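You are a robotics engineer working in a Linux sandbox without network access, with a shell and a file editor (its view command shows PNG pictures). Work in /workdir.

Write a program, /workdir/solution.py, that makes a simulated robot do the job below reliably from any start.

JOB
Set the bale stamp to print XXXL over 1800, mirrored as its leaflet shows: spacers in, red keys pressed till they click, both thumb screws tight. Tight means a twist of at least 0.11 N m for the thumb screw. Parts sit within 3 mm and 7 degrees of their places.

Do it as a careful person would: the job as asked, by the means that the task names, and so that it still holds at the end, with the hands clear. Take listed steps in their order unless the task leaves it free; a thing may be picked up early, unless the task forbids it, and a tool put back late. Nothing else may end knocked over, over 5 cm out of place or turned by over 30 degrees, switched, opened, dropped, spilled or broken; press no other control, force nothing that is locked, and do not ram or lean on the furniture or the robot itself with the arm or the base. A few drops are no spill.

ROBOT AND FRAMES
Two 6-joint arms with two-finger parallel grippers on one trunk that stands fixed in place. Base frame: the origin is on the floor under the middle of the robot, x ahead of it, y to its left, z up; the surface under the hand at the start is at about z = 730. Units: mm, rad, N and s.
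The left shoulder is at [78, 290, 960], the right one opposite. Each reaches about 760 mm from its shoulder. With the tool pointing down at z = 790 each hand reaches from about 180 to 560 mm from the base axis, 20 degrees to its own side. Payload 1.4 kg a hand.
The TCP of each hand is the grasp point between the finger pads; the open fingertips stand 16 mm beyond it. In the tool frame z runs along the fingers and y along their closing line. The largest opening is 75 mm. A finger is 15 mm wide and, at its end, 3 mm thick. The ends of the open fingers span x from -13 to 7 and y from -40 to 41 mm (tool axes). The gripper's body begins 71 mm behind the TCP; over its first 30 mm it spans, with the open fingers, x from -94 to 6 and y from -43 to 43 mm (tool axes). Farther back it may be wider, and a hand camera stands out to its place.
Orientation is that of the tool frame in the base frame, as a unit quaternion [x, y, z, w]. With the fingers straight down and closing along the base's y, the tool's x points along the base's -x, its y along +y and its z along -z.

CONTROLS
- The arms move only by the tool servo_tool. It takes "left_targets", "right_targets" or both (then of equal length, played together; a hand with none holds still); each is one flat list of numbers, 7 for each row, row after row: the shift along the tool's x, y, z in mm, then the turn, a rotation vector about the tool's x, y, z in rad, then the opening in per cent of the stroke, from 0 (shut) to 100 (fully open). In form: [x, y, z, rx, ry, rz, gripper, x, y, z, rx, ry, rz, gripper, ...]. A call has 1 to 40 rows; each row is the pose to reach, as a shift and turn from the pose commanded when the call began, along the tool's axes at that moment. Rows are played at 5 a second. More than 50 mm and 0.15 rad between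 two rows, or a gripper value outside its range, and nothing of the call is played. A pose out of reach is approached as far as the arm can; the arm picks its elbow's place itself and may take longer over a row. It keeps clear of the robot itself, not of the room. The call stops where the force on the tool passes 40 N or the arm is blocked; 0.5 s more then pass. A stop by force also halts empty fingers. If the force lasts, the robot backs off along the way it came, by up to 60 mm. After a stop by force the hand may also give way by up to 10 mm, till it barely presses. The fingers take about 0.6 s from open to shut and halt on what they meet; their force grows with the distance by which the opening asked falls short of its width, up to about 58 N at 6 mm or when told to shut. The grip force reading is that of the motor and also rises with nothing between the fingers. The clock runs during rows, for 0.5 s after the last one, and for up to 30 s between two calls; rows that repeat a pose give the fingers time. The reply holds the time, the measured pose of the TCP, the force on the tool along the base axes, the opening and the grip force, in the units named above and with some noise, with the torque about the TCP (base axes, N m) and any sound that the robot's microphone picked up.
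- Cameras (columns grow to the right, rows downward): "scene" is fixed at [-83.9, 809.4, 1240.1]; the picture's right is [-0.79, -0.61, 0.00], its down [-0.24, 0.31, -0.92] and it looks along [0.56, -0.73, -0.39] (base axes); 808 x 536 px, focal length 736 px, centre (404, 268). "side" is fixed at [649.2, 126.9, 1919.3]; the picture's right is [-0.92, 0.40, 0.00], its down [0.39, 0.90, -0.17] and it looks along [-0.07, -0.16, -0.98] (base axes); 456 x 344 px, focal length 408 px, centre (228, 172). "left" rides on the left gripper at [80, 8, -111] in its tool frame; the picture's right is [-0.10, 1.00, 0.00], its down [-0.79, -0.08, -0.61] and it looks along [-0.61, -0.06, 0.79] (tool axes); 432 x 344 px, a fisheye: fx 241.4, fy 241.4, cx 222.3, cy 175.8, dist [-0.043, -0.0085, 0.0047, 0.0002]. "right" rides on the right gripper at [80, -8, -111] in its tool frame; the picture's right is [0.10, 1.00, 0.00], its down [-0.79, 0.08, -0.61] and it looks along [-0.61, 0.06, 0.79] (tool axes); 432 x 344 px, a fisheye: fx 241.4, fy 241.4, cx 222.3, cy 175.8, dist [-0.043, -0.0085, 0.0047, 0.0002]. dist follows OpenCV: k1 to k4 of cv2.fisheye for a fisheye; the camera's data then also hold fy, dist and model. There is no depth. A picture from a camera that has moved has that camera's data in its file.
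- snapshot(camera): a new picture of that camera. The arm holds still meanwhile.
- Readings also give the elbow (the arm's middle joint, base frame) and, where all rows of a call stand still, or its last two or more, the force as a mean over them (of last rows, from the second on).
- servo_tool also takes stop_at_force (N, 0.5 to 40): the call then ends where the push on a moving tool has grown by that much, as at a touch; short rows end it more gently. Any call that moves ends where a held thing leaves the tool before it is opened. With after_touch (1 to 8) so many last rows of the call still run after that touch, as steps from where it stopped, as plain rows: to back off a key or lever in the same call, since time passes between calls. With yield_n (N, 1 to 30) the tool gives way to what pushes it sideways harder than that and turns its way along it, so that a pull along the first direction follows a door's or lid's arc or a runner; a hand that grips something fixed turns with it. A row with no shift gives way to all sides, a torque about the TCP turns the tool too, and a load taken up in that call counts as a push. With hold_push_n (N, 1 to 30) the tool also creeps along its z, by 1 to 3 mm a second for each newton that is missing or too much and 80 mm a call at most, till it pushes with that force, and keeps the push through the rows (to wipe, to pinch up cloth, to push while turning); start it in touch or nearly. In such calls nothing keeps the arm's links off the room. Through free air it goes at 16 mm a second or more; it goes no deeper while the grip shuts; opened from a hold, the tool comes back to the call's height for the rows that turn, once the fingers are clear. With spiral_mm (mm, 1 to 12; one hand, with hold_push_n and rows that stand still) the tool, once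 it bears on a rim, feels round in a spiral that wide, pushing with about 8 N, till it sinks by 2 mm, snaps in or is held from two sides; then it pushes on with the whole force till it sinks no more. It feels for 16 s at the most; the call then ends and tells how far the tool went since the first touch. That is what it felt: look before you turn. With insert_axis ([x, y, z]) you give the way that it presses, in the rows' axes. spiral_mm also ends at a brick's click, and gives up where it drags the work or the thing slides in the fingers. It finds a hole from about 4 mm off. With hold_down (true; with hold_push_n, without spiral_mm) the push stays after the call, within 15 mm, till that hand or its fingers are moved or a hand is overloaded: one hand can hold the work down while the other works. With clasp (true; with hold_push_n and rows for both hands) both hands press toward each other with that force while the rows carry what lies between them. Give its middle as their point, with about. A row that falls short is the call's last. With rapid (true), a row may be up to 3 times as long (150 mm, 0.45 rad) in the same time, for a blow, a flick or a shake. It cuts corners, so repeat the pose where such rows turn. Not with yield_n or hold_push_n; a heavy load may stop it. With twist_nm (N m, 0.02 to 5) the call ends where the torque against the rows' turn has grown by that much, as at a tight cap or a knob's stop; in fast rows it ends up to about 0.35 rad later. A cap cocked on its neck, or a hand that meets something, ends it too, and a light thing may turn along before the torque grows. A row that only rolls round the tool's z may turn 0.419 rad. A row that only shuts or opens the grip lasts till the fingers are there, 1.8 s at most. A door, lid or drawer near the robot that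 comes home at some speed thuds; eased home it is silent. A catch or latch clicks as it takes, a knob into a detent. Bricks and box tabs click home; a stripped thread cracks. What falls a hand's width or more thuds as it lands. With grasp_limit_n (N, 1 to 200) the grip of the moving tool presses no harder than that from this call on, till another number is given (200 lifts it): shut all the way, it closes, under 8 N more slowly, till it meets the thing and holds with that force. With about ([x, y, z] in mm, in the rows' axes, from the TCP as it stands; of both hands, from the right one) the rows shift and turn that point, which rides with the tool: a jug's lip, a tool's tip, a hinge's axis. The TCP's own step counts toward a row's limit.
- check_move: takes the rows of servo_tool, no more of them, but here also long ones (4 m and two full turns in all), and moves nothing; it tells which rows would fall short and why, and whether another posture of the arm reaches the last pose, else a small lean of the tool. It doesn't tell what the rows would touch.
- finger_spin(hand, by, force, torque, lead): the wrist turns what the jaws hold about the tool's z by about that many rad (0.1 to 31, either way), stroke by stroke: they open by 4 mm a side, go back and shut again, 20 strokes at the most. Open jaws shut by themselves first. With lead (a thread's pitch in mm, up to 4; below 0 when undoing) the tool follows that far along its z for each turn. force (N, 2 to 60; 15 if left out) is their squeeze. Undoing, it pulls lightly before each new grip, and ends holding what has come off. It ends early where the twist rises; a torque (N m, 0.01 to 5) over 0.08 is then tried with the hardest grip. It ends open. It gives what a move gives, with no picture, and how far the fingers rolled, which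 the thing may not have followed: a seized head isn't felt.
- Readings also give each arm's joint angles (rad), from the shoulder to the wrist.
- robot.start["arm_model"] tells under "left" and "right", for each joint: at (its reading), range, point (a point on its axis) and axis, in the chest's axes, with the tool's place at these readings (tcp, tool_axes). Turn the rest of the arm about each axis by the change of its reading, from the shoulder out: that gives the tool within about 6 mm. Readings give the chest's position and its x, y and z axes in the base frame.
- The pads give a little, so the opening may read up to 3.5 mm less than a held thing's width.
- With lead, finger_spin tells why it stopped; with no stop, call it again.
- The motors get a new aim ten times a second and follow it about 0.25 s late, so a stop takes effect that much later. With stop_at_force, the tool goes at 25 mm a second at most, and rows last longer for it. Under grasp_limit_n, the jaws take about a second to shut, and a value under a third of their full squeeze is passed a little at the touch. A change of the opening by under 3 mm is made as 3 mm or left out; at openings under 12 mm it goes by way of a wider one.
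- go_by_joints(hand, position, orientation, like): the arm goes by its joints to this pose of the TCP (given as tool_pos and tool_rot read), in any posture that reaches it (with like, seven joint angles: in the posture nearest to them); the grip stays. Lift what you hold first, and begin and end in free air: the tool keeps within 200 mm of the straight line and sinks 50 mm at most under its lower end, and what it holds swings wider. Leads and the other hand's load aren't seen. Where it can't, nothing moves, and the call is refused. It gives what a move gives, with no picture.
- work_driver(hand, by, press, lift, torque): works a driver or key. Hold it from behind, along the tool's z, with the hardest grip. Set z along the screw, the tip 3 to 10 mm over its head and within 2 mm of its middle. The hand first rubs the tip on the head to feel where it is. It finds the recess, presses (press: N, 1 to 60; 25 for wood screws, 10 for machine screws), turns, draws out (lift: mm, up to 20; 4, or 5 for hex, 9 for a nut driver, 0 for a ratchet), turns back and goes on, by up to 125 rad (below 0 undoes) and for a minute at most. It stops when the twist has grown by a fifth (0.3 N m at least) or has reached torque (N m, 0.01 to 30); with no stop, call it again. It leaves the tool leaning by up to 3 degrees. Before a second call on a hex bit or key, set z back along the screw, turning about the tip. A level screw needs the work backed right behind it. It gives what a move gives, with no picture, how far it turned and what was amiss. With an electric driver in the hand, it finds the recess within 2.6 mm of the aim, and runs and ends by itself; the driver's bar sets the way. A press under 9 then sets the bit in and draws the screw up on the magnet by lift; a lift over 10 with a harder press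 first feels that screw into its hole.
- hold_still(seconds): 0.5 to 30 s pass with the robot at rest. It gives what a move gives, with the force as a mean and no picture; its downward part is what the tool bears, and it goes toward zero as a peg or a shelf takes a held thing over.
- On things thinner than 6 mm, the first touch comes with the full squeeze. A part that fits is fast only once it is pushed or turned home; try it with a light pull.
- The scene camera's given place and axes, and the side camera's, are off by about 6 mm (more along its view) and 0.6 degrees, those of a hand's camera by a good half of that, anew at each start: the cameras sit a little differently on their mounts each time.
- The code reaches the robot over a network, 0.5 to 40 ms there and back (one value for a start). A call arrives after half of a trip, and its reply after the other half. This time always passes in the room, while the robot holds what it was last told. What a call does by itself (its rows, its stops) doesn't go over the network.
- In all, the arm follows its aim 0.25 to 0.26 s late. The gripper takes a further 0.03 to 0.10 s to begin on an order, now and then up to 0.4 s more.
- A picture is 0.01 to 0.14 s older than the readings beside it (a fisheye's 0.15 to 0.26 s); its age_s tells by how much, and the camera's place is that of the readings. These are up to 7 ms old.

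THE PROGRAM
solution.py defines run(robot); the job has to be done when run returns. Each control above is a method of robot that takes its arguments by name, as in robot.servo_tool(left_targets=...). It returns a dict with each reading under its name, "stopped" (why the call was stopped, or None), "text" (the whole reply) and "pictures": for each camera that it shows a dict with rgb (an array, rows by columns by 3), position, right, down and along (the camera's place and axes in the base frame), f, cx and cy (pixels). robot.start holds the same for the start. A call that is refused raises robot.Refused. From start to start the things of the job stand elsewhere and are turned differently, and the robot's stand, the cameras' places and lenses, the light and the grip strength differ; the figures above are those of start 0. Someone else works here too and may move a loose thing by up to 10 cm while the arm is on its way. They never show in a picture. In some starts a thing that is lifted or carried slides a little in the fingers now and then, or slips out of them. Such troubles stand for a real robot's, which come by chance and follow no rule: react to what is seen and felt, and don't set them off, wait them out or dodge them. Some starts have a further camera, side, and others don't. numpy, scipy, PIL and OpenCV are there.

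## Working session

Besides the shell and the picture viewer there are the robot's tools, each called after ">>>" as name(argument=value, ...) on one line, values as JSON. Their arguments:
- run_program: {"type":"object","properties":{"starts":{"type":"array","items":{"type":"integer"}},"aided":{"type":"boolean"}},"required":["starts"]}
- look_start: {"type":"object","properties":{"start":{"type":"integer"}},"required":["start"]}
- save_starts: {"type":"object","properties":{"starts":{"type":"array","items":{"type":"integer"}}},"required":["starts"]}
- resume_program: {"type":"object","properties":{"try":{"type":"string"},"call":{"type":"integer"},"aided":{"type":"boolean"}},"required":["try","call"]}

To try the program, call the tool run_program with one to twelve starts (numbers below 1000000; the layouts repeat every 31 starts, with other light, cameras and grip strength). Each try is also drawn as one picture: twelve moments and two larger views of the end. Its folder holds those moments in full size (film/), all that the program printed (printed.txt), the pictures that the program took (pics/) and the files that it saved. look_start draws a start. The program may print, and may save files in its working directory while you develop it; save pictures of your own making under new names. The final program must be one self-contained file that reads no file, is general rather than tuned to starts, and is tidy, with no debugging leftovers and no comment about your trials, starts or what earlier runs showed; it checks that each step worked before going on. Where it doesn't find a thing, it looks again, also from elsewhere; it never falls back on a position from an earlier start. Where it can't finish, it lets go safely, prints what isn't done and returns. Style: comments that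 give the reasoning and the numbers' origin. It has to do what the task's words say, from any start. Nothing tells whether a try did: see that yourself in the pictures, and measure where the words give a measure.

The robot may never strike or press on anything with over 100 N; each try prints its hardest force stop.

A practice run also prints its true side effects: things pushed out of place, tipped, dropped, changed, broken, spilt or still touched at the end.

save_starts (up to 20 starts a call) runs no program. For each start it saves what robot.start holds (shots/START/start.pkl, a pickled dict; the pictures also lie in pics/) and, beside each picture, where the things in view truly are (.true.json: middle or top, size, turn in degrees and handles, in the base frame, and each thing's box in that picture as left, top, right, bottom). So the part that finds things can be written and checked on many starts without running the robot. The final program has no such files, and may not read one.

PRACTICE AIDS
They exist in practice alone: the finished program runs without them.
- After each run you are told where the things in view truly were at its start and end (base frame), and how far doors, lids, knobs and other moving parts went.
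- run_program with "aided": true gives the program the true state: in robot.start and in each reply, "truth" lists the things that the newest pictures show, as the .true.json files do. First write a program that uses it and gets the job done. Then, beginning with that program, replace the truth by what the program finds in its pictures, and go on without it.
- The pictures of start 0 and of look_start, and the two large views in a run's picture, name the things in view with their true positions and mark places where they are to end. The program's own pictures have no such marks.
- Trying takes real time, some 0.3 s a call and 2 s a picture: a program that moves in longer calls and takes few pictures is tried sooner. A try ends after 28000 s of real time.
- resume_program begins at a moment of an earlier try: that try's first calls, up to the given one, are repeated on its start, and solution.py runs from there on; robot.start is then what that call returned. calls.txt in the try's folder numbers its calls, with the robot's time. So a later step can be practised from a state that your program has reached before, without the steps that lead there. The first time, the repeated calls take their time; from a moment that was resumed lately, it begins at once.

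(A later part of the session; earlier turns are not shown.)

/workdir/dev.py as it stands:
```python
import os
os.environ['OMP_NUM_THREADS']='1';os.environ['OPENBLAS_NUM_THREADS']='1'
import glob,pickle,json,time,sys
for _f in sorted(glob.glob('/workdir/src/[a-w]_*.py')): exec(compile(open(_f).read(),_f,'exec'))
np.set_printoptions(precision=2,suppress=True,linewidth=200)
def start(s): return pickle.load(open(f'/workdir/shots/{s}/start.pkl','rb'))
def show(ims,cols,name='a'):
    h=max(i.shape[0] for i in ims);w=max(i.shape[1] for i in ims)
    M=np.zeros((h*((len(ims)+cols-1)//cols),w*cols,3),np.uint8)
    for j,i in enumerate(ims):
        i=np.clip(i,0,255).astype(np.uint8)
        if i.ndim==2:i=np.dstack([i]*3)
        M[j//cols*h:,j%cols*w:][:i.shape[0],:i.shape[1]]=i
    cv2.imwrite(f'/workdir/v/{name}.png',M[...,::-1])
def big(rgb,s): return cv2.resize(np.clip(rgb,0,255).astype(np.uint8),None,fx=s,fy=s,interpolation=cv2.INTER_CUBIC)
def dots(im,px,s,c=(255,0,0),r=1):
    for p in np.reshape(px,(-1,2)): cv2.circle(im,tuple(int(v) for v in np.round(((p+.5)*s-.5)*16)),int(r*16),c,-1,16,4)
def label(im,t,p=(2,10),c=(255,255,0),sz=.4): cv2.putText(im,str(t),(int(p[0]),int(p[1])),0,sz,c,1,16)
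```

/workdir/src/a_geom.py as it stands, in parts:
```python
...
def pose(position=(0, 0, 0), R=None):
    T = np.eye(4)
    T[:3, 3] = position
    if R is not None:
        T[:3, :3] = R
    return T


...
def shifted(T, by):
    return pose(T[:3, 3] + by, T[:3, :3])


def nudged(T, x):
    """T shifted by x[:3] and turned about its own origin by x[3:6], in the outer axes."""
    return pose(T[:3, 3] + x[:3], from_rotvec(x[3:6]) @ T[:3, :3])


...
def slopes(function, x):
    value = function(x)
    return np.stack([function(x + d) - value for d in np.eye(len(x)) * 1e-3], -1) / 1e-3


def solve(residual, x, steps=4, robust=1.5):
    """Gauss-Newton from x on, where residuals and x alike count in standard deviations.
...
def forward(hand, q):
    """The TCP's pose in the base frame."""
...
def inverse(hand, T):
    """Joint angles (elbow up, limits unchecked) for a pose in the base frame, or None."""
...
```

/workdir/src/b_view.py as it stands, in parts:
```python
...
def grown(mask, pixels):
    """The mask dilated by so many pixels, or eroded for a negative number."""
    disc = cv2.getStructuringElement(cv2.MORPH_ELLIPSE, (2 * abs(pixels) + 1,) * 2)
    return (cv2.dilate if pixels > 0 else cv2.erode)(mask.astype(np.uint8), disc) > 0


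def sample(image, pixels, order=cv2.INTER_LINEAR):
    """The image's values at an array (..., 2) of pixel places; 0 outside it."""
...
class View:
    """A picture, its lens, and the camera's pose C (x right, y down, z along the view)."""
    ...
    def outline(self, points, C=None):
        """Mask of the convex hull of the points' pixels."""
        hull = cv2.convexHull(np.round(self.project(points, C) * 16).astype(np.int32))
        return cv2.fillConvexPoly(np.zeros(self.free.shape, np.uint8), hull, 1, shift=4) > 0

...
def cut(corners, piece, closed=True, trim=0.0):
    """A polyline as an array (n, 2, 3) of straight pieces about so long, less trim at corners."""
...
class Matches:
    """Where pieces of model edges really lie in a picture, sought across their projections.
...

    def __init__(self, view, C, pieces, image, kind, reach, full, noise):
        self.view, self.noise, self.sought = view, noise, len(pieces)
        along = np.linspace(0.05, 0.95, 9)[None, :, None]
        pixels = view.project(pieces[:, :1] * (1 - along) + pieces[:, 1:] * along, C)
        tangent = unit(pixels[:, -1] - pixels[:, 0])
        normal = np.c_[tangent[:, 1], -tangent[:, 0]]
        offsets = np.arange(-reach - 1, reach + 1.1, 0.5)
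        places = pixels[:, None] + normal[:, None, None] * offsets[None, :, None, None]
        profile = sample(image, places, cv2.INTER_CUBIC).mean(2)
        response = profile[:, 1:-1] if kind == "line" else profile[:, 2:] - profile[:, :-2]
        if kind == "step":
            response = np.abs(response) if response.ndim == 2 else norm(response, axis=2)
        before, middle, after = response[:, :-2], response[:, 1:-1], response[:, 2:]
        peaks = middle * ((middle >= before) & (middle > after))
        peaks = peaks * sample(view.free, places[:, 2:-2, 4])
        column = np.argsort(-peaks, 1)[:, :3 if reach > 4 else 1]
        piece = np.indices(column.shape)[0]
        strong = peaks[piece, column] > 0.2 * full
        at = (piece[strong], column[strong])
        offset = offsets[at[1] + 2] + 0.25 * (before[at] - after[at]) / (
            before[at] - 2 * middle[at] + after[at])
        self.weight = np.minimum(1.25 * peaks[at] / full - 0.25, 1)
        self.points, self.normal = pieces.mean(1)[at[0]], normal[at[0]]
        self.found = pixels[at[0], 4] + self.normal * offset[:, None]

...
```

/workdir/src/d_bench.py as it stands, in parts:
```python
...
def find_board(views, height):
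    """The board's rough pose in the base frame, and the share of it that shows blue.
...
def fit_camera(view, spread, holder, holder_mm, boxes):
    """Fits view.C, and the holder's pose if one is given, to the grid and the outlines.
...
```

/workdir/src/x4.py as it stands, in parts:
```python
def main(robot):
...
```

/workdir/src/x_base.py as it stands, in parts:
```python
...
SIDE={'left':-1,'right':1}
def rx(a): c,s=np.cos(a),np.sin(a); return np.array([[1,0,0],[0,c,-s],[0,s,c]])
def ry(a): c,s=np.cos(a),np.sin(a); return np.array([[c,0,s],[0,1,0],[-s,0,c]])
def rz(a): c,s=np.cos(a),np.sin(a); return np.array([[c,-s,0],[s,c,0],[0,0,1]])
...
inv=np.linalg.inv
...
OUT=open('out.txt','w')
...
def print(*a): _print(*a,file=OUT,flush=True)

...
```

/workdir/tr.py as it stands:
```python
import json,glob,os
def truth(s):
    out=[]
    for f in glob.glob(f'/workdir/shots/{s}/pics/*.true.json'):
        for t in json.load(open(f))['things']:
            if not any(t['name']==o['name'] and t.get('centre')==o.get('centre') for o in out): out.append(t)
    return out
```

```bash
cd /workdir && cat > t8.py <<'EOF'
from dev import *
R0=np.diag([-1.,1,-1])
def ok(h,T,m=.55):
    q=inverse(h,T);return q is not None and q[2]>m and (q>JOINT_LOW+.08).all() and (q<JOINT_HIGH-.08).all()
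print('right arm; min tilt for across grip (heading +y / -y), along grip; vertical roll range')
for x in range(380,640,30):
    row=[]
    for y in range(-200,151,50):
        r=[]
        for hd in (90,-90,0):
            t=[t for t in (0,10,20,30,40) if all(ok('right',pose([x,y,z],rz(hd*DEG)@ry(-t*DEG)@R0)) for z in (775,810))]
            r.append('%2d'%t[0] if t else '--')
        n=sum(ok('right',pose([x,y,780],rz(hd*DEG)@R0)) for hd in range(-180,180,10))*10
        row.append(' '.join(r)+' %3d'%n)
    print(x,' | '.join(row))
EOF
python3 t8.py
```

```text
right arm; min tilt for across grip (heading +y / -y), along grip; vertical roll range
380  0  0  0 240 |  0  0  0 240 |  0 --  0 240 |  0 --  0 240 |  0 --  0 240 |  0 --  0 240 | 10 -- 10  80 | 20 -- 30   0
410  0  0  0 240 |  0  0  0 240 |  0 --  0 230 |  0 --  0 240 |  0 --  0 230 | 10 -- 10 140 | 20 -- 20  30 | 30 -- 30   0
440  0  0  0 240 |  0  0  0 240 |  0  0  0 240 |  0 --  0 240 |  0 --  0 200 | 10 -- 10  80 | 30 -- 30   0 | 40 -- 40   0
470  0  0  0 240 |  0  0  0 230 |  0  0  0 240 |  0 --  0 230 | 10 -- 10 100 | 20 -- 20  20 | 30 -- 30   0 | 40 -- --   0
500  0  0  0 240 |  0  0  0 230 |  0  0 10 220 | 10 -- 10 100 | 20 -- 20  40 | 30 -- 30   0 | 40 -- 40   0 | -- -- --   0
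530  0  0 10 240 |  0  0 10 150 | 10  0 10 100 | 20 -- 20  30 | 30 -- 30   0 | 40 -- 30   0 | -- -- --   0 | -- -- --   0
560  0  0 10  90 | 20  0 20  70 | 30 -- 20  20 | 40 -- 30   0 | -- -- 30   0 | -- -- 40   0 | -- -- --   0 | -- -- --   0
590 -- -- 20  20 | -- -- 20   0 | -- -- 30   0 | -- -- 30   0 | -- -- 40   0 | -- -- --   0 | -- -- --   0 | -- -- --   0
620 -- -- 30   0 | -- -- 30   0 | -- -- 30   0 | -- -- 40   0 | -- -- --   0 | -- -- --   0 | -- -- --   0 | -- -- --   0
```

```bash
cd /workdir && cat > src/c_hand.py <<'EOF'
# ======================================================================================
# The gripper as its own camera sees it. Figures are in the tool frame; the finger's profile
# was triangulated from hand pictures at several openings.
# ======================================================================================

STROKE = 75.0
MOUNT = {hand: pose([80.5, -7.9 * s, -110.4],
                    rz(-(90 + 5.62 * s) * DEG) @ rx(37.72 * DEG) @ rz(np.pi))
         for hand, s in SIDE.items()}
MOUNT_SIGMA = np.array([3, 2, 5, 0.005, 0.005, 0.005])
TIP_Z = 16.5
# The edges that bound a finger in the picture; y counts from half the opening outward.
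FINGER_FRONT = np.array([(6.8, 3.1, 14), (6.8, 4.2, 8), (6.8, 7.35, -10), (6.8, 15.5, -30),
                         (6.8, 20.5, -42)])
FINGER_BACK = np.array([(-3.7, -0.1, 15), (-15.2, 0.3, 5), (-39.7, 1.5, -25), (-54.6, 2.1, -42)])
FINGER_END = np.array([(6.3, 0.7, 16.7), (6.3, 1.6, 16.7)])
# Its cross sections: z, the back edge's x and the outer face's y.
FINGER = np.array([(TIP_Z, -5, 2.6), (5, -14, 4.6), (-10, -26, 7.3), (-25, -38, 13.4),
                   (-42, -55, 20.5), (-54, -94, 25)])


def finger_section(row, opening, side):
    z, back, outer = row
    return np.array([(x, side * (opening / 2 + y), z) for x in (6.8, back) for y in (0, outer)])


def gripper_mask(view, mount, opening):
    """The pixels that the hand's own fingers and body cover."""
    mask = view.outline(CORNERS * [101, 124, 60] + [-43.5, 0, -88], mount)
    for side in (-1, 1):
        sections = [finger_section(row, opening, side) for row in FINGER]
        sections.append(sections[-1] - 12 * UP)
        for pair in zip(sections, sections[1:]):
            mask |= view.outline(np.vstack(pair), mount)
    return mask


def match_fingers(hand, views):
    """Finds the fingers' edges in the views, which tells how the camera sits on its mount."""
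    edges = np.vstack([cut(FINGER_FRONT, 4, False), cut(FINGER_BACK, 6, False),
                       cut(FINGER_END, 0.3, False)])
    x = np.zeros(6)
    for reach in (10, 4, 3, 1.5):
        found = [Matches(view, nudged(MOUNT[hand], x * MOUNT_SIGMA),
                         (edges + [0, view.opening / 2, 0]) * [1, side, 1], view.rgb, "step",
                         reach, 15, max(0.3, reach / 5), masked=False)
                 for view in views for side in (-1, 1)]
        x, information = solve(lambda x: np.concatenate(
            [m.residual(nudged(MOUNT[hand], x * MOUNT_SIGMA)) for m in found]), x)
    # The profile's own errors are the same in every view, so all count as half of one.
    return x, np.linalg.cholesky(information / (2 * len(views)) + 1e-6 * np.eye(6)).T


EOF
python3 - <<'EOF'
s=open('/workdir/src/b_view.py').read()
s=s.replace("reach, full, noise):\n        self.view","reach, full, noise, masked=True):\n        self.view")
s=s.replace("        peaks = peaks * sample(view.free, places[:, 2:-2, 4])\n","        if masked:\n            peaks = peaks * sample(view.free, places[:, 2:-2, 4])\n")
open('/workdir/src/b_view.py','w').write(s)
EOF
cat > src/f_arm.py <<'EOF'
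# ======================================================================================
# An arm, calibrated by its own camera. All poses here are true poses in the board's frame.
# ======================================================================================

class Trouble(Exception):
    """A step that did not work out; the caller may look again and retry."""


def tool_pose(position, heading, tilt=0.0):
    """A pose with a level closing line. heading is the way that the camera looks, and tilt
    swings the fingertips from straight down toward it."""
    return pose(position, rz(heading) @ ry(np.pi - tilt))


# What may be wrong with the readings: where the arm's root is (6), the joints' zeros (6),
# how much three joints sag under the arm's weight (3) and the camera's mount (6).
ERROR_SIGMA = np.r_[20, 20, 4, 0.008, 0.02, 0.03, [0.05] * 6, 0.008, 0.006, 0.005, MOUNT_SIGMA]
SAG = np.array([0.007, 0.017, 0.008])  # rad at full leverage, the mean of several calibrations
POSE_SCATTER = np.diag([0.5, 0.5, 0.5, 0.002, 0.002, 0.002]) ** 2  # what that model leaves over

# Friction leaves each joint up to 0.01 rad short of its aim, on the side that it came from.
# So a landing first wags the wrist by more than that and then comes in slowly; the shortfall
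# is then nearly the same each time (LANDING_LAG, +-0.4 mm at the tool) and is aimed off for.
WAG = np.array([0.0, 0.0, 0.0, 0.025, 0.025, 0.025])
LANDING_LAG = np.array([0.0, -0.005, -0.001, 0.009, 0.007, 0.008])
ROW_MM, ROW_RAD = 40.0, 0.135  # a little under what servo_tool takes between two rows


class Arm:
    def __init__(self, robot, hand, board):
        self.robot, self.hand = robot, hand
        self.root = inv(board) @ pose(ARM_ROOT[hand])
        self.errors, self.doubt = np.zeros(21), np.eye(21)  # in units of ERROR_SIGMA
        self.sightings, self.fingers = [], (np.zeros(6), np.zeros((6, 6)))
        self.lag = LANDING_LAG.copy()
        self.aim = None  # the commanded pose in the base frame, where it is exactly known
        self.read(robot.start)
        self.opening = STROKE

    # ---- The model of the readings' errors ----

    def base(self, errors):
        own = nudged(np.eye(4), errors[:6] * ERROR_SIGMA[:6])
        return self.root @ own @ pose(-ARM_ROOT[self.hand])

    @staticmethod
    def offsets(q, errors):
        e = errors * ERROR_SIGMA
        shoulder, pitch, lean = (SAG + e[12:15]) * [np.sin(q[1]), np.sin(q[1:4].sum()), np.cos(q[4])]
        return e[6:12] + [0, shoulder, 0, pitch, lean, 0]

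    def tool_at(self, q, errors=None):
        errors = self.errors if errors is None else errors
        return self.base(errors) @ forward(self.hand, q + self.offsets(q, errors))

    def mount(self, errors=None):
        return nudged(MOUNT[self.hand], (self.errors if errors is None else errors)[15:] * MOUNT_SIGMA)

    def camera_at(self, q, errors):
        return self.tool_at(q, errors) @ self.mount(errors)

    @property
    def tool(self):
        return self.tool_at(self.q)

    def expected_camera(self):
        """The camera's pose by the readings, and its covariance."""
        C = self.camera_at(self.q, self.errors)
        J = slopes(lambda e: gap(C, self.camera_at(self.q, e)), self.errors)
        return C, J @ self.doubt @ J.T + POSE_SCATTER

    def learn(self, view):
        """Refits the errors to the located views: the first ones, which are far apart, and
        the latest ones, which are near the present work."""
        information = inv(inv(view.information + 1e-6 * np.eye(6)) + POSE_SCATTER)
        self.sightings.append((self.q, view.C, np.linalg.cholesky(information).T))
        del self.sightings[10:-14]

        def residual(e):
            return np.concatenate([W @ gap(self.camera_at(q, e), C) for q, C, W in self.sightings]
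                                  + [self.fingers[1] @ (e[15:] - self.fingers[0])])

        if len(self.sightings) < 8:
            self.errors, _ = solve(residual, self.errors, 2, robust=100)
        self.errors, information = solve(residual, self.errors, 2, robust=4)
        self.doubt = inv(information + np.eye(21))

    def joints_for(self, T):
        """The readings at which the tool truly is at T; None beyond the arm's length."""
        q = inverse(self.hand, inv(self.base(self.errors)) @ T)
        return None if q is None else q - self.offsets(q - self.offsets(q, self.errors), self.errors)

    def ease(self, T):
        """How far (rad) the pose keeps the joints from their ends; below 0 it is out of reach.

        Within 0.3 rad of a straight elbow the arm no longer follows small steps.
        """
        q = self.joints_for(T)
        if q is None:
            return -1.0
        return min((q - JOINT_LOW).min() - 0.06, (JOINT_HIGH - q).min() - 0.06,
                   q[2] - ELBOW_STRAIGHT - 0.3)

    # ---- Moving ----

    def read(self, reply):
        self.reply = reply
        self.q = np.delete(reply[f"{self.hand}_joint angles"], 2)
        self.width = reply[f"{self.hand}_gripper_width"]

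    def synchronise(self):
        """Makes the commanded pose known exactly, as the rows count from it. In free air only."""
        aim = forward(self.hand, self.q)
        self.read(self.robot.go_by_joints(
            hand=self.hand, position=aim[:3, 3].tolist(),
            orientation=Rotation.from_matrix(aim[:3, :3]).as_quat().tolist(),
            like=np.insert(self.q, 2, 0).tolist()))
        self.aim = aim

    def play(self, joints, opening=None, **options):
        """Plays rows of joint readings, with rows put in where a step is too long."""
        if opening is not None:
            self.opening = min(opening, STROKE)
        aims, last = [], inverse(self.hand, self.aim)
        for q in joints:
            step = gap(forward(self.hand, last), forward(self.hand, q))
            count = int(max(norm(step[:3]) / ROW_MM, norm(step[3:]) / ROW_RAD)) + 1
            aims += [forward(self.hand, p) for p in np.linspace(last, q, count + 1)[1:]]
            last = q
        while aims:
            rows, start = [], inv(self.aim)
            # A call ends before its turn nears pi, where a rotation vector flips.
            while aims and len(rows) < 40 and not (rows and norm(rows[-1][3:6]) > 2.8):
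                self.aim = aims.pop(0)
                rows.append(np.r_[gap(np.eye(4), start @ self.aim), 100 * self.opening / STROKE])
            self.read(self.robot.servo_tool(
                **{f"{self.hand}_targets": np.ravel(rows).tolist()}, **options))
            if self.reply["stopped"]:
                self.aim = forward(self.hand, self.q)
                return False
        return True

    def line(self, A, B, shares):
        """Joint readings at these shares of the straight way from pose A to pose B."""
        joints = [self.joints_for(nudged(A, gap(A, B) * share)) for share in shares]
        if any(q is None for q in joints):
            raise Trouble("a pose is out of reach")
        return joints

    def move(self, T, step=25.0, **options):
        """Goes straight to T, to within the 2 or 3 mm that friction leaves."""
        start = self.tool
        way = gap(start, T)
        count = int(max(norm(way[:3]) / step, norm(way[3:]) / 0.12)) + 1
        return self.play(self.line(start, T, np.r_[np.arange(1, count + 1) / count, 1]), **options)

    def swing(self, T, **options):
        """Goes to T by the joints, easing in and out, and never lower than the straight line."""
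        first, last = self.q, self.line(T, T, [1])[0]
        heights = self.tool[2, 3], T[2, 3]
        way = gap(self.tool, T)
        count = int(max(norm(way[:3]) / 28, np.abs(last - first).max() / 0.1)) + 2
        joints = []
        for share in (1 - np.cos(np.pi * np.arange(1, count) / count)) / 2:
            q = first + (last - first) * share
            here = self.tool_at(q)
            dip = np.interp(share, (0, 1), heights) - here[2, 3]
            raised = shifted(here, max(dip, 0) * UP)
            joints.append(self.joints_for(raised) if self.ease(raised) > 0 else q)
        return self.play(joints + [last, last], **options)

    def land(self, T, back, **options):
        """Comes to rest at T to about half a millimetre, by way of T shifted by back.

        Returns by how much it is off."""
        top = shifted(T, back)
        wagged = pose(top[:3, 3], self.tool_at(self.line(top, top, [1])[0] + WAG)[:3, :3])
        length = norm(back)
        left = np.r_[np.arange(length, 12, -7), [d for d in (12, 9, 6, 4, 2) if d <= length], 0, 0]
        joints = (self.line(self.tool, wagged, [0.5, 1]) + self.line(wagged, top, [0, 0.5])
                  + self.line(T, top, left / length))
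        self.play([q - self.lag for q in joints], **options)
        self.miss = self.q - joints[-1]
        return self.tool[:3, 3] - T[:3, 3]

    def settle(self, T, back=12 * UP, **options):
        """A landing in free air, from which the friction's lag is learnt."""
        off = self.land(T, back, **options)
        self.lag += 0.6 * np.clip(self.miss, -0.015, 0.015)
        return off

    def grip(self, opening, rows=3, **options):
        return self.play([inverse(self.hand, self.aim)] * rows, opening, **options)


EOF
cat > src/x_dev.py <<'EOF'
import pickle,time
np.set_printoptions(precision=2,suppress=True,linewidth=200)
LOG=[];OUT=open('out.txt','w')
def say(*a): print(*a,file=OUT,flush=True)
class S: pass
def rep(A,tag):
    r=A.reply;h=A.hand
    extra={k:v for k,v in r.items() if not k.startswith(('left_','right_','chest','left joints','right joints')) and k not in('text','truth','pictures','time_s') and v is not None}
    say(tag,h[0],r['time_s'],'at',(inv(S.H)@A.tool)[:3,3],'F',r[h+'_contact_force'],'M',r[h+'_ft_torque'],'w',A.width,r[h+'_finger_force'],extra or '')
def look(A,tag='',mm=2,learn=True):
    r=A.robot.snapshot(camera=A.hand);p=r['pictures'][A.hand];v=View(p);v.opening=A.width
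    v.free&=~grown(gripper_mask(v,A.mount(),A.width),8 if not A.sightings else 4)
    C,P=A.expected_camera();v.C=C
    H=fit_camera(v,P,S.H,mm,[])
    if v.holder_share>.5:S.H=H
    if learn:A.learn(v)
    v.truth=r.get('truth')
    LOG.append(dict(cam=A.hand,pic=p,q=A.q,width=A.width,truth=v.truth,C=v.C,H=S.H,inf=v.information,tag=tag,mount=A.mount(),tool=A.tool))
    say('look',len(LOG)-1,tag,gap(C@inv(A.mount()),v.C@inv(A.mount()))[:3],'%.2f %.2f'%(v.board_share,v.holder_share),None if S.H is None else gap(np.eye(4),S.H)[[0,1,5]]*[1,1,1/DEG])
    return v
def setup(robot,hands=('left','right')):
    W=find_board([View(p) for c,p in robot.start['pictures'].items() if c!='side'],740)[0]
    S.H=pose([0,60,0]);S.W=W;arms={};S.things={}
    for h in SIDE:
        A=arms[h]=Arm(robot,h,W);s=-SIDE[h];A.synchronise();A.park=inv(W)@tool_pose([280,380*s,930],0);A.swing(A.park)
    for h in hands:
        A=arms[h];s=-SIDE[h];vs=[]
        for x,y,z,hd,t,w in((300,250,960,-20,0,75),(260,60,900,-50,0,60),(400,60,900,0,10,75),(540,100,900,-30,30,45),(430,150,880,-100,5,75),(520,330,900,0,20,60),(380,350,890,50,0,75),(250,380,890,0,-10,45)):
            A.swing(inv(W)@tool_pose([x,y*s,z],hd*s*DEG,t*DEG),opening=w);vs.append(look(A,'survey'))
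            if len(vs) in(1,7):A.fingers=match_fingers(h,vs)
        say(A.errors*ERROR_SIGMA*np.where(ERROR_SIGMA<1,1000,1),A.fingers[0]*MOUNT_SIGMA)
        A.swing(A.park)
    T={}
    for l in LOG:
        for t in l['truth']:T[t['name'],tuple(np.round(np.array(t['centre'])/5))]=t
    b=[t for t in T.values() if 'board' in t['name']][0];S.B=pose([*b['centre'][:2],740],rz(b['yaw']*DEG))
    S.things=[(t['name'],inv(S.B)@pose(t['centre'],rz(t['yaw']*DEG)),t) for t in T.values()]
    for n,P,t in S.things:say(n,P[:3,3],round(yaw(P)/DEG),t['size'],t['tilt'])
    return arms
def yaw(T): return np.arctan2(T[1,0],T[0,0])
def go(A,T,h=70,**kw):
    if A.tool[2,3]<h-5:A.move(shifted(A.tool,(h-A.tool[2,3])*UP))
    A.swing(shifted(T,max(0,h-T[2,3])*UP),**kw)
def run(robot):
    t0=time.time()
    try: main(robot)
    finally: pickle.dump(LOG,open('log.pkl','wb'));print(time.time()-t0)
EOF
python3 - <<'EOF'
from tr import *
for s in (12,2,30):
  print(s)
  for t in truth(s): print('  ',t['name'],t.get('centre'),t.get('yaw'),t.get('tilt'))
  break
EOF
```

```text
12
   letter x type [229.0, 168.0, 752.0] -63.0 0
   letter x type [447.0, 389.0, 752.0] 156.0 0
   letter x type [306.0, 400.0, 752.0] 128.0 0
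   letter l type [528.0, 126.0, 752.0] -122.0 0
   spacer block [271.0, 144.0, 750.0] 75.0 0
   figure one type [476.0, 273.0, 752.0] -156.0 0
   figure eight type [274.0, 80.0, 752.0] 103.0 0
   figure nought type [372.0, 374.0, 752.0] 93.0 0
   figure nought type [334.0, 71.0, 752.0] 39.0 0
   spacer block [321.0, 126.0, 750.0] 1.0 0
   locking key [454.0, -109.0, 751.0] -159.0 0
   locking key [279.0, -63.0, 751.0] 10.0 0
   thumb screw [526.0, -69.0, 751.0] 62.0 0
   thumb screw [221.0, 90.0, 751.0] -76.0 0
   figure seven type [270.0, 226.0, 752.0] -85.0 0
   letter m type [335.0, 164.0, 752.0] -95.0 0
```

```bash
cd /workdir && cat > src/x5.py <<'EOF'
def find(name,near):
    c=[t for t in S.things if name in t[0]];t=min(c,key=lambda t:norm(np.array(t[2]['centre'][:2])-near));return t[1]
def pick(A,P,heads,up=28,op=42):
    G=max([tool_pose([*P[:2,3],up],a) for a in heads],key=A.ease)
    go(A,G,opening=op);say('off',A.settle(shifted(G,20*UP)));look(A,'pre');say('off',A.land(G,20*UP))
    A.grip(0,5);rep(A,'grip');z=A.tool[2,3];A.move(shifted(G,45*UP));look(A,'held');return z
def main(robot):
    arms=setup(robot,('left',));A=arms['left']
    x=55
    for name,near,w in(('one',(476,273),15),('eight',(274,80),20),('nought',(334,71),22),('nought',(372,374),22),('spacer',(321,126),16),('key',(279,-63),14)):
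        P=find(name,near);z=pick(A,P,[yaw(P),yaw(P)+np.pi]);x-=w
        key=name=='key'
        G=lambda dx,h:S.H@tool_pose([x+w/2+dx,-28,8+z+h],np.pi*0)
        dx=-1 if key else -3
        go(A,G(dx,0));say('off',A.settle(G(dx,16)));look(A,'above');say('off',A.settle(G(dx,14)));look(A,'above')
        say(name,'in',A.land(G(dx,3),21*UP));rep(A,'in');look(A,'in')
        if not key:A.move(G(4,1));rep(A,'slid')
        A.grip(32);A.move(G(0,35));look(A,'after')
    A.grip(0,5)
    K=lambda h:S.H@tool_pose([x+7,-28,h+16.5],0)
    A.settle(K(45));look(A,'press')
    for h in range(40,0,-4):
        A.play([A.joints_for(K(h))-A.lag]*3);rep(A,'press%d'%h);say(1e3*(A.q-A.joints_for(K(h))))
    look(A,'pressed');A.move(K(60));A.synchronise();A.grip(75);look(A,'after')
    P=find('screw',(221,90));z=pick(A,P,[60*DEG],up=29)
    G=lambda h:S.H@tool_pose([-86,0,z+h],60*DEG)
    go(A,G(0));say('off',A.settle(G(24)));look(A,'above');say('off',A.settle(G(22)));look(A,'above')
    say('in',A.land(G(12),21*UP));rep(A,'in');look(A,'in');A.move(G(4));rep(A,'in');look(A,'in')
    for k in range(4):
        A.read(robot.finger_spin(hand='left',by=7,torque=.15,lead=1));rep(A,'spin');look(A,'spun')
    A.aim=forward('left',A.q);A.opening=45;A.move(shifted(A.tool,50*UP));A.synchronise();look(A,'after')
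    G=S.H@tool_pose([86,0,9+16.5],0);go(A,G,opening=40);A.land(G,25*UP);A.grip(0,5);rep(A,'boss');A.move(shifted(G,[70,-20,0]),step=8);rep(A,'dragged');A.grip(40);A.move(shifted(A.tool,70*UP));S.H=shifted(S.H,[60,-10,0]);look(A,'end',10)
EOF
cat > mk.sh <<'EOF'
#!/bin/bash
# builds solution.py from the library and an experiment
cd /workdir; cat src/[a-w]_*.py "$@" > solution.py
EOF
chmod +x mk.sh; ./mk.sh src/x_dev.py src/x5.py
```

```text
(no output)
```

>>> run_program(starts=[12], aided=true)

```text
start 12: the program crashed; ended at 439 s after 179 calls; force stops 0; side effects: bs holder is still touched; picture: runs/010_start12/film.png
truly, at the start (base frame, mm): letter x type middle [229.0, 168.0, 752.0], turned -63.0 degrees; letter x type middle [447.0, 389.0, 752.0], turned 156.0 degrees; letter x type middle [306.0, 400.0, 752.0], turned 128.0 degrees; letter l type middle [528.0, 126.0, 752.0], turned -122.0 degrees; spacer block middle [271.0, 144.0, 750.0], turned 75.0 degrees; figure one type middle [476.0, 273.0, 752.0], turned -156.0 degrees; figure eight type middle [274.0, 80.0, 752.0], turned 103.0 degrees; figure nought type middle [372.0, 374.0, 752.0], turned 93.0 degrees; figure nought type middle [334.0, 71.0, 752.0], turned 39.0 degrees; spacer block middle [321.0, 126.0, 750.0], turned 1.0 degrees; locking key middle [454.0, -109.0, 751.0], turned -159.0 degrees; locking key middle [279.0, -63.0, 751.0], turned 10.0 degrees; thumb screw middle [526.0, -69.0, 751.0], turned 62.0 degrees; thumb screw middle [221.0, 90.0, 751.0], turned -76.0 degrees; figure seven type middle [270.0, 226.0, 752.0], turned -85.0 degrees; letter m type middle [335.0, 164.0, 752.0], turned -95.0 degrees
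truly, at the end (base frame, mm): letter x type middle [229.0, 168.0, 752.0], turned -63.0 degrees; letter x type middle [447.0, 389.0, 752.0], turned 156.0 degrees; letter x type middle [306.0, 400.0, 752.0], turned 128.0 degrees; letter l type middle [528.0, 126.0, 752.0], turned -122.0 degrees; spacer block middle [271.0, 144.0, 750.0], turned 75.0 degrees; figure one type middle [422.0, 53.0, 760.0], turned 86.0 degrees; figure eight type middle [423.0, 70.0, 760.0], turned 86.0 degrees; figure nought type middle [426.0, 112.0, 760.0], turned -94.0 degrees; figure nought type middle [424.0, 91.0, 760.0], turned -94.0 degrees; spacer block middle [427.0, 131.0, 758.0], turned -94.0 degrees; locking key middle [454.0, -109.0, 751.0], turned -159.0 degrees; locking key middle [428.0, 148.0, 759.0], turned -94.0 degrees; thumb screw middle [526.0, -69.0, 751.0], turned 62.0 degrees; thumb screw middle [459.0, 184.0, 762.0], turned 27.0 degrees; stamp type holder middle [451.0, 59.0, 749.0], turned -94.0 degrees; blue work board middle [385.0, 100.0, 742.0], turned -90.0 degrees
340.7499854564667
Traceback (most recent call last):
  File "solution.py", line 783, in run
    try: main(robot)
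         ~~~~^^^^^^^
  File "solution.py", line 816, in main
    G=S.H@tool_pose([86,0,9+16.5],0);go(A,G,opening=40);A.land(G,25*UP);A.grip(0,5);rep(A,'boss');A.move(shifted(G,[70,-20,0]),step=8);rep(A,'dragged');A.grip(40);A.move(shifted(A.tool,70*UP));S.H=shifted(S.H,[60,-10,0]);look(A,'end',10)
                                                                                                  ~~~~~~^^^^^^^^^^^^^^^^^^^^^^^^^^^^^^
  File "solution.py", line 697, in move
    return self.play(self.line(start, T, np.r_[np.arange(1, count + 1) / count, 1]), **options)
                     ~~~~~~~~~^^^^^^^^^^^^^^^^^^^^^^^^^^^^^^^^^^^^^^^^^^^^^^^^^^^^^
  File "solution.py", line 689, in line
    raise Trouble("a pose is out of reach")
<run_path>.Trouble: a pose is out of reach
```

```bash
cd /workdir && cat $(ls -d runs/* | tail -1)/out.txt | cut -c1-330
```

```text
look 0 survey [-1.2  11.34 -1.35] 0.82 0.69 [-0.23 60.58  0.27]
look 1 survey [-2.57  0.02 -1.08] 0.44 0.77 [-0.73 59.26  0.15]
look 2 survey [ 1.29 -0.74  1.72] 0.80 0.91 [-0.57 60.14  0.08]
look 3 survey [-0.   -0.9  -2.08] 0.73 0.62 [-1.08 61.54 -0.38]
look 4 survey [-0.01  0.2  -1.21] 0.75 0.90 [-0.59 60.17 -0.18]
look 5 survey [ 0.28 -1.18 -0.84] 0.78 0.83 [-1.09 61.44  0.19]
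look 6 survey [ 0.77 -0.77 -0.67] 0.74 0.84 [-1.15 60.89  0.34]
look 7 survey [ 1.08  0.04 -0.28] 0.65 0.66 [-0.25 59.38  0.13]
[ 11.43   3.18  -1.62   2.25  -6.05   1.09  -2.76 -13.27   2.05   1.95 -23.7   23.05   4.45  -0.58   1.07  -0.9    2.42   4.06   5.21   1.77   3.41] [-1.08  2.27  3.87  0.    0.    0.  ]
letter x type [ -68. -156.   12.] 27 [20.0, 22.0, 24.0] 0
letter x type [-289.   62.   12.] -114 [20.0, 22.0, 24.0] 0
letter x type [-300.  -79.   12.] -142 [20.0, 22.0, 24.0] 0
letter l type [-26. 143.  12.] -32 [18.0, 22.0, 24.0] 0
spacer block [ -44. -114.   10.] 165 [16.0, 22.0, 21.0] 0
figure one type [-173.   91.   12.] -66 [15.0, 22.0, 24.0] 0
figure eight type [  20. -111.   12.] -167 [20.0, 22.0, 24.0] 0
figure nought type [-274.  -13.   12.] -177 [22.0, 22.0, 24.0] 0
figure nought type [ 29. -51.  12.] 129 [22.0, 22.0, 24.0] 0
spacer block [-26. -64.  10.] 91 [16.0, 22.0, 21.0] 0
locking key [209.  69.  11.] -69 [14.0, 22.0, 22.0] 0
locking key [ 163. -106.   11.] 100 [14.0, 22.0, 22.0] 0
thumb screw [169. 141.  11.] 152 [25.0, 25.0, 22.0] 0
thumb screw [  10. -164.   11.] 14 [25.0, 25.0, 22.0] 0
small square tray [490. -65.   1.] 0 [110.0, 100.0, 22.0] 0
figure seven type [-126. -115.   12.] 5 [17.0, 22.0, 24.0] 0
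letter m type [-64. -50.  12.] -5 [23.0, 22.0, 24.0] 0
stamp type holder [39. 60.  9.] 0 [278.0, 100.0, 18.0] 0
blue work board [0. 0. 2.] 0 [640.0, 330.0, 24.0] 0
spare label bundle [ 378. -100.    2.] 6 [28.0, 45.0, 24.0] 0
off [-0.34  0.81 -0.37]
look 8 pre [-0.12 -1.43  0.19] 0.54 0.76 [-0.45 60.59  0.12]
off [0.67 0.32 0.39]
grip l 48.4 at [-172.14   29.88   27.52] F [-0.7, 0.1, 2.1] M [0.07, 0.04, 0.02] w 20.8 53.8 
look 9 held [-0.09  1.88 -1.57] 0.68 0.75 [-0.18 60.94  0.2 ]
off [-0.22 -0.07  0.04]
look 10 above [ 1.73 -0.57  0.09] 0.52 0.81 [-0.86 60.21  0.05]
off [ 0.61 -0.7   0.06]
look 11 above [ 0.43 -0.46 -0.07] 0.62 0.64 [-0.75 60.43  0.02]
one in [ 0.3  -0.36  0.35]
in l 64.5 at [ 44.8  -28.36  38.87] F [0.2, 1.5, 1.4] M [0.03, -0.01, 0.03] w 20.8 54.1 
look 12 in [ 0.49 -0.22 -0.22] 0.31 0.80 [-0.77 60.02  0.01]
slid l 65.7 at [ 47.93 -28.71  38.07] F [-1.6, 2.4, 0.7] M [0.0, -0.02, -0.02] w 20.8 54.2 
look 13 after [ 0.71  0.46 -2.17] 0.61 0.69 [-0.61 60.38  0.08]
off [ 0.46  0.74 -0.36]
look 14 pre [ 0.49 -0.61  0.17] 0.39 0.89 [-0.56 59.24  0.32]
off [ 0.23 -1.24  0.29]
grip l 78.7 at [  19.55 -171.34   27.63] F [-0.7, -0.3, 2.6] M [0.04, -0.01, 0.03] w 21.0 53.8 
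look 15 held [ 3.06  2.07 -0.51] 0.41 0.89 [-1.35 59.82  0.16]
off [-0.66 -0.5   0.49]
look 16 above [-0.02 -0.96 -0.71] 0.59 0.58 [-0.47 60.45  0.06]
off [ 0.16 -0.2   0.1 ]
look 17 above [ 0.26 -0.5  -0.06] 0.52 0.80 [-0.51 60.38  0.06]
eight in [ 0.11  0.29 -0.91]
in l 91.6 at [ 27.11 -27.72  37.71] F [-1.6, 0.7, 1.0] M [0.04, 0.01, 0.02] w 21.0 54.4 
look 18 in [ 0.37 -0.29  0.12] 0.57 0.58 [-0.5 60.5 -0. ]
slid l 92.8 at [ 30.99 -28.73  38.6 ] F [-1.7, 2.7, 1.3] M [-0.04, 0.0, -0.04] w 21.0 54.3 
look 19 after [ 0.05  1.24 -1.31] 0.46 0.82 [-0.76 60.32 -0.01]
off [ 0.05 -0.9   0.02]
look 20 pre [-0.83  0.33  0.87] 0.36 0.82 [-0.35 59.2   0.12]
off [-0.16  1.32 -0.87]
grip l 110.4 at [  29.91 -109.79   27.08] F [-0.3, 0.0, 0.9] M [0.04, 0.0, 0.04] w 20.8 54.0 
look 21 held [ 0.62  2.54 -1.37] 0.35 0.81 [-0.2  59.67 -0.16]
off [-0.38  0.79 -0.51]
look 22 above [ 0.45 -0.58  1.38] 0.64 0.62 [-0.45 60.54  0.05]
off [ 0.55 -0.56 -0.13]
look 23 above [0.01 0.22 0.65] 0.56 0.62 [-0.29 60.35 -0.04]
nought in [ 1.06  0.91 -0.02]
in l 128.2 at [  7.06 -27.09  38.06] F [-0.2, -0.3, 1.1] M [0.01, 0.0, 0.0] w 20.8 53.9 
look 24 in [-0.02 -0.98  0.03] 0.55 0.50 [-0.29 60.35 -0.04]
slid l 129.5 at [  9.91 -27.81  37.62] F [-2.0, 1.6, 1.3] M [-0.05, -0.03, -0.02] w 20.8 54.0 
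look 25 after [ 0.63  0.55 -1.93] 0.65 0.84 [-0.56 60.33  0.02]
off [-0.46  0.69  0.11]
look 26 pre [ 0.64 -2.8   1.07] 0.70 0.00 [-0.56 60.33  0.02]
off [-0.06  0.19 -0.75]
grip l 149.4 at [-273.68  -72.66   27.31] F [-0.9, -0.9, 1.1] M [0.0, 0.02, 0.05] w 20.8 53.6 
look 27 held [-1.27  1.01 -0.38] 0.65 0.00 [-0.56 60.33  0.02]
off [ 0.15  1.05 -0.04]
look 28 above [ 0.34 -1.25  0.22] 0.68 0.83 [-0.54 60.5   0.07]
off [-0.02 -0.82 -0.48]
look 29 above [ 0.72 -0.7   0.6 ] 0.68 0.69 [-0.47 60.45  0.05]
nought in [ 0.21  0.31 -0.58]
in l 169.3 at [-15.79 -27.69  37.73] F [0.0, 0.1, 0.5] M [0.02, -0.01, -0.01] w 20.8 54.0 
look 30 in [ 0.73 -0.54  0.79] 0.61 0.81 [-0.38 60.45  0.03]
slid l 170.5 at [-11.27 -28.02  37.77] F [-1.0, 1.9, 1.0] M [0.01, -0.01, 0.0] w 20.8 53.9 
look 31 after [ 0.93 -0.01 -0.97] 0.71 0.89 [-0.72 60.39 -0.01]
off [-0.58  0.11  0.16]
look 32 pre [-0.19 -0.28  0.76] 0.72 0.45 [-0.72 60.39 -0.01]
off [ 0.01  0.19 -0.18]
grip l 186.7 at [ -24.79 -124.68   27.86] F [1.2, 0.1, 4.3] M [0.04, 0.02, -0.04] w 21.0 53.4 
look 33 held [-0.    2.75 -0.86] 0.76 0.78 [-0.12 59.33  0.1 ]
off [ 0.13  0.41 -1.07]
look 34 above [ 1.05 -1.11  1.19] 0.69 0.79 [-0.61 60.62  0.15]
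off [ 0.75 -0.81  0.25]
look 35 above [ 0.19 -0.39  0.71] 0.69 0.72 [-0.52 60.53  0.14]
spacer in [0.45 0.06 0.03]
in l 202.9 at [-34.55 -27.94  38.89] F [-0.2, 0.1, 0.9] M [0.02, -0.02, -0.02] w 21.0 53.7 
look 36 in [ 0.01 -0.15  0.38] 0.61 0.81 [-0.36 60.55  0.13]
slid l 204.3 at [-31.82 -28.21  38.63] F [-0.2, 1.8, 0.6] M [-0.03, 0.0, -0.01] w 21.0 54.0 
look 37 after [ 1.38  1.09 -1.  ] 0.68 0.89 [-0.54 60.22 -0.08]
off [-0.89 -0.27 -0.01]
look 38 pre [-1.86  0.47 -0.32] 0.82 0.71 [-1.17 59.27  0.04]
off [0.14 0.69 1.03]
grip l 220.6 at [ 164.64 -165.43   29.02] F [0.1, -0.2, 2.2] M [-0.01, 0.0, -0.01] w 20.8 54.0 
look 39 held [ 1.06  2.63 -0.73] 0.82 0.83 [-1.94 59.06 -0.4 ]
off [0.28 1.29 0.82]
look 40 above [ 0.15 -0.75 -0.09] 0.68 0.80 [-0.41 60.57  0.14]
off [0.75 0.89 0.12]
look 41 above [-0.15 -0.53  0.77] 0.67 0.81 [-0.39 60.65  0.14]
key in [-0.23 -0.2   1.57]
in l 236.7 at [-48.23 -28.2   41.59] F [-0.7, -0.6, 6.4] M [-0.05, -0.01, 0.07] w 20.8 53.6 
look 42 in [ 0.94 -0.09  0.94] 0.66 0.81 [-0.47 60.68  0.17]
look 43 after [ 1.22  1.77 -1.56] 0.58 0.87 [-0.51 60.21 -0.1 ]
look 44 press [ 0.09 -0.69  0.23] 0.70 0.85 [-0.45 60.44  0.09]
press40 l 246.8 at [-47.15 -27.94  55.64] F [-1.5, 0.9, 1.4] M [0.01, -0.02, 0.01] w 0.0 41.3 
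[-0.89  1.25  1.45 -2.35 -1.73 -4.58]
press36 l 247.9 at [-47.03 -27.7   52.85] F [-0.4, 0.6, 0.6] M [0.03, 0.02, 0.02] w 0.0 41.9 
[-0.94 -3.42  3.89 -4.08 -1.73 -4.62]
press32 l 249.0 at [-47.62 -28.79  47.81] F [0.6, 0.7, 3.3] M [-0.04, 0.03, -0.01] w 0.0 41.5 
[-0.99 -0.24  3.58 -0.9  -1.73 -2.67]
press28 l 250.2 at [-47.52 -28.73  47.49] F [-1.1, -0.1, 8.8] M [-0.03, 0.04, -0.03] w 0.0 41.1 
[-0.04 -7.21 -0.48 10.19  0.27 -2.72]
press24 l 251.3 at [-47.7  -28.93  46.94] F [-0.8, -1.4, 13.6] M [-0.05, 0.06, -0.05] w 0.0 42.2 
[  1.91 -13.34  -4.29  22.18   5.27  -2.77]
press20 l 252.4 at [-48.09 -28.6   45.12] F [-1.8, -2.1, 20.9] M [-0.05, 0.06, -0.02] w 0.0 41.5 {'heard': 'snap'}
[  1.87 -16.61  -7.86  30.08   8.28  -2.81]
press16 l 253.6 at [-48.53 -29.6   43.85] F [-2.9, -2.7, 27.5] M [-0.07, 0.03, -0.02] w 0.0 41.8 
[  3.82 -21.03 -11.18  43.88  12.28  -2.86]
press12 l 254.7 at [-50.19 -31.84  40.29] F [-4.1, -2.8, 30.2] M [-0.11, 0.04, 0.0] w 0.0 42.3 
[  3.77 -20.6  -12.26  57.57  14.28  -2.91]
press8 l 255.8 at [-49.84 -32.42  38.45] F [-3.6, -3.9, 32.4] M [-0.16, -0.01, -0.03] w 0.0 41.9 
[  5.72 -24.31 -15.1   67.17  15.28  -2.96]
press4 l 257.0 at [-50.43 -32.33  38.33] F [-2.4, -4.3, 39.3] M [-0.17, 0.07, -0.01] w 0.0 41.0 
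[  6.67 -32.15 -17.68  78.67  21.28  -1.01]
look 45 pressed [2.28 1.26 1.9 ] 0.32 0.53 [-3.11 54.15  0.54]
look 46 after [ 0.75 -0.64 -0.7 ] 0.68 0.64 [-0.97 60.46 -0.13]
off [-1.04  0.11 -1.  ]
look 47 pre [-0.44 -0.95  0.  ] 0.78 0.73 [-1.   58.56 -0.08]
off [ 0.04 -0.02 -0.15]
grip l 273.1 at [  10.84 -223.32   28.38] F [-0.5, 0.5, 2.3] M [0.0, -0.04, 0.02] w 23.2 53.6 
look 48 held [ 2.34  2.56 -0.1 ] 0.81 0.85 [-1.43 58.61 -0.54]
off [0.67 0.79 0.96]
look 49 above [ 0.   -1.09 -0.38] 0.65 0.89 [-0.53 60.06 -0.12]
off [-0.17  0.23  0.01]
look 50 above [ 0.51 -0.45  0.67] 0.60 0.87 [-0.53 60.01 -0.13]
in [-0.45 -0.62  2.25]
in l 286.8 at [-86.44  -0.62  42.63] F [0.8, -0.7, 8.0] M [0.07, 0.02, 0.02] w 23.2 53.6 
look 51 in [ 0.23 -0.45  0.63] 0.63 0.88 [-0.61 59.37 -0.12]
in l 288.1 at [-86.33  -0.91  41.09] F [3.1, -1.9, 19.1] M [0.0, 0.02, -0.02] w 23.2 54.2 
look 52 in [0.18 0.44 2.1 ] 0.68 0.88 [-0.64 59.37 -0.08]
spin l 324.1 at [-77.02   4.61  41.57] F [-0.7, -0.3, 1.4] M [-0.01, 0.0, 0.01] w 37.6 0.1 {'fingers rolled': 6.999, 'strokes': 4}
look 53 spun [-1.33 -0.68 -0.51] 0.75 0.79 [ 0.55 61.34 -1.23]
spin l 353.2 at [-83.81   4.13  46.03] F [0.8, 0.7, -1.8] M [-0.02, -0.04, 0.02] w 36.9 0.1 {'fingers rolled': 6.999, 'strokes': 3}
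look 54 spun [-0.31 -1.11 -0.87] 0.58 0.83 [ 0.88 64.41 -1.81]
spin l 398.4 at [-85.81  13.2   50.73] F [-0.4, 0.0, 0.3] M [0.01, 0.03, 0.02] w 37.6 0.0 {'fingers rolled': 6.999, 'strokes': 4}
look 55 spun [-2.08 -0.59  0.03] 0.64 0.54 [ 1.55 68.4  -3.73]
spin l 422.6 at [-87.91   9.29  52.06] F [-2.5, 0.7, 0.2] M [0.01, 0.0, 0.0] w 0.0 1.4 {'stopped': 'the grip shut on nothing', 'fingers rolled': 2.793, 'strokes': 2}
look 56 spun [-1.1  -0.65  0.07] 0.42 0.78 [ 1.53 68.58 -3.66]
look 57 after [-1.41 -0.65 -0.48] 0.69 0.74 [ 1.48 68.72 -3.65]
boss l 438.8 at [86.23 -0.51 26.51] F [-3.9, 2.7, 2.4] M [-0.09, -0.3, 0.02] w 16.9 54.0 
```

```bash
cd /workdir && cat > lv.py <<'EOF'
from dev import *
# lv.py run cols scale crop idx...
run=sys.argv[1];L=pickle.load(open(glob.glob(f'runs/{run}*')[-1]+'/log.pkl','rb'))
cols=int(sys.argv[2]);s=float(sys.argv[3]);x0,y0,x1,y1=eval(sys.argv[4]);o=[]
for k in sys.argv[5:]:
    l=L[int(k)];im=big(l['pic']['rgb'][y0:y1,x0:x1]*1.15,s);label(im,k+' '+l['tag']);o.append(im)
show(o,cols)
EOF
python3 lv.py 010 4 2.6 130,50,310,200 8 11 12 13 20 37 41 44 46 47 48 50 51 53 55 57
```

```text
(no output)
```

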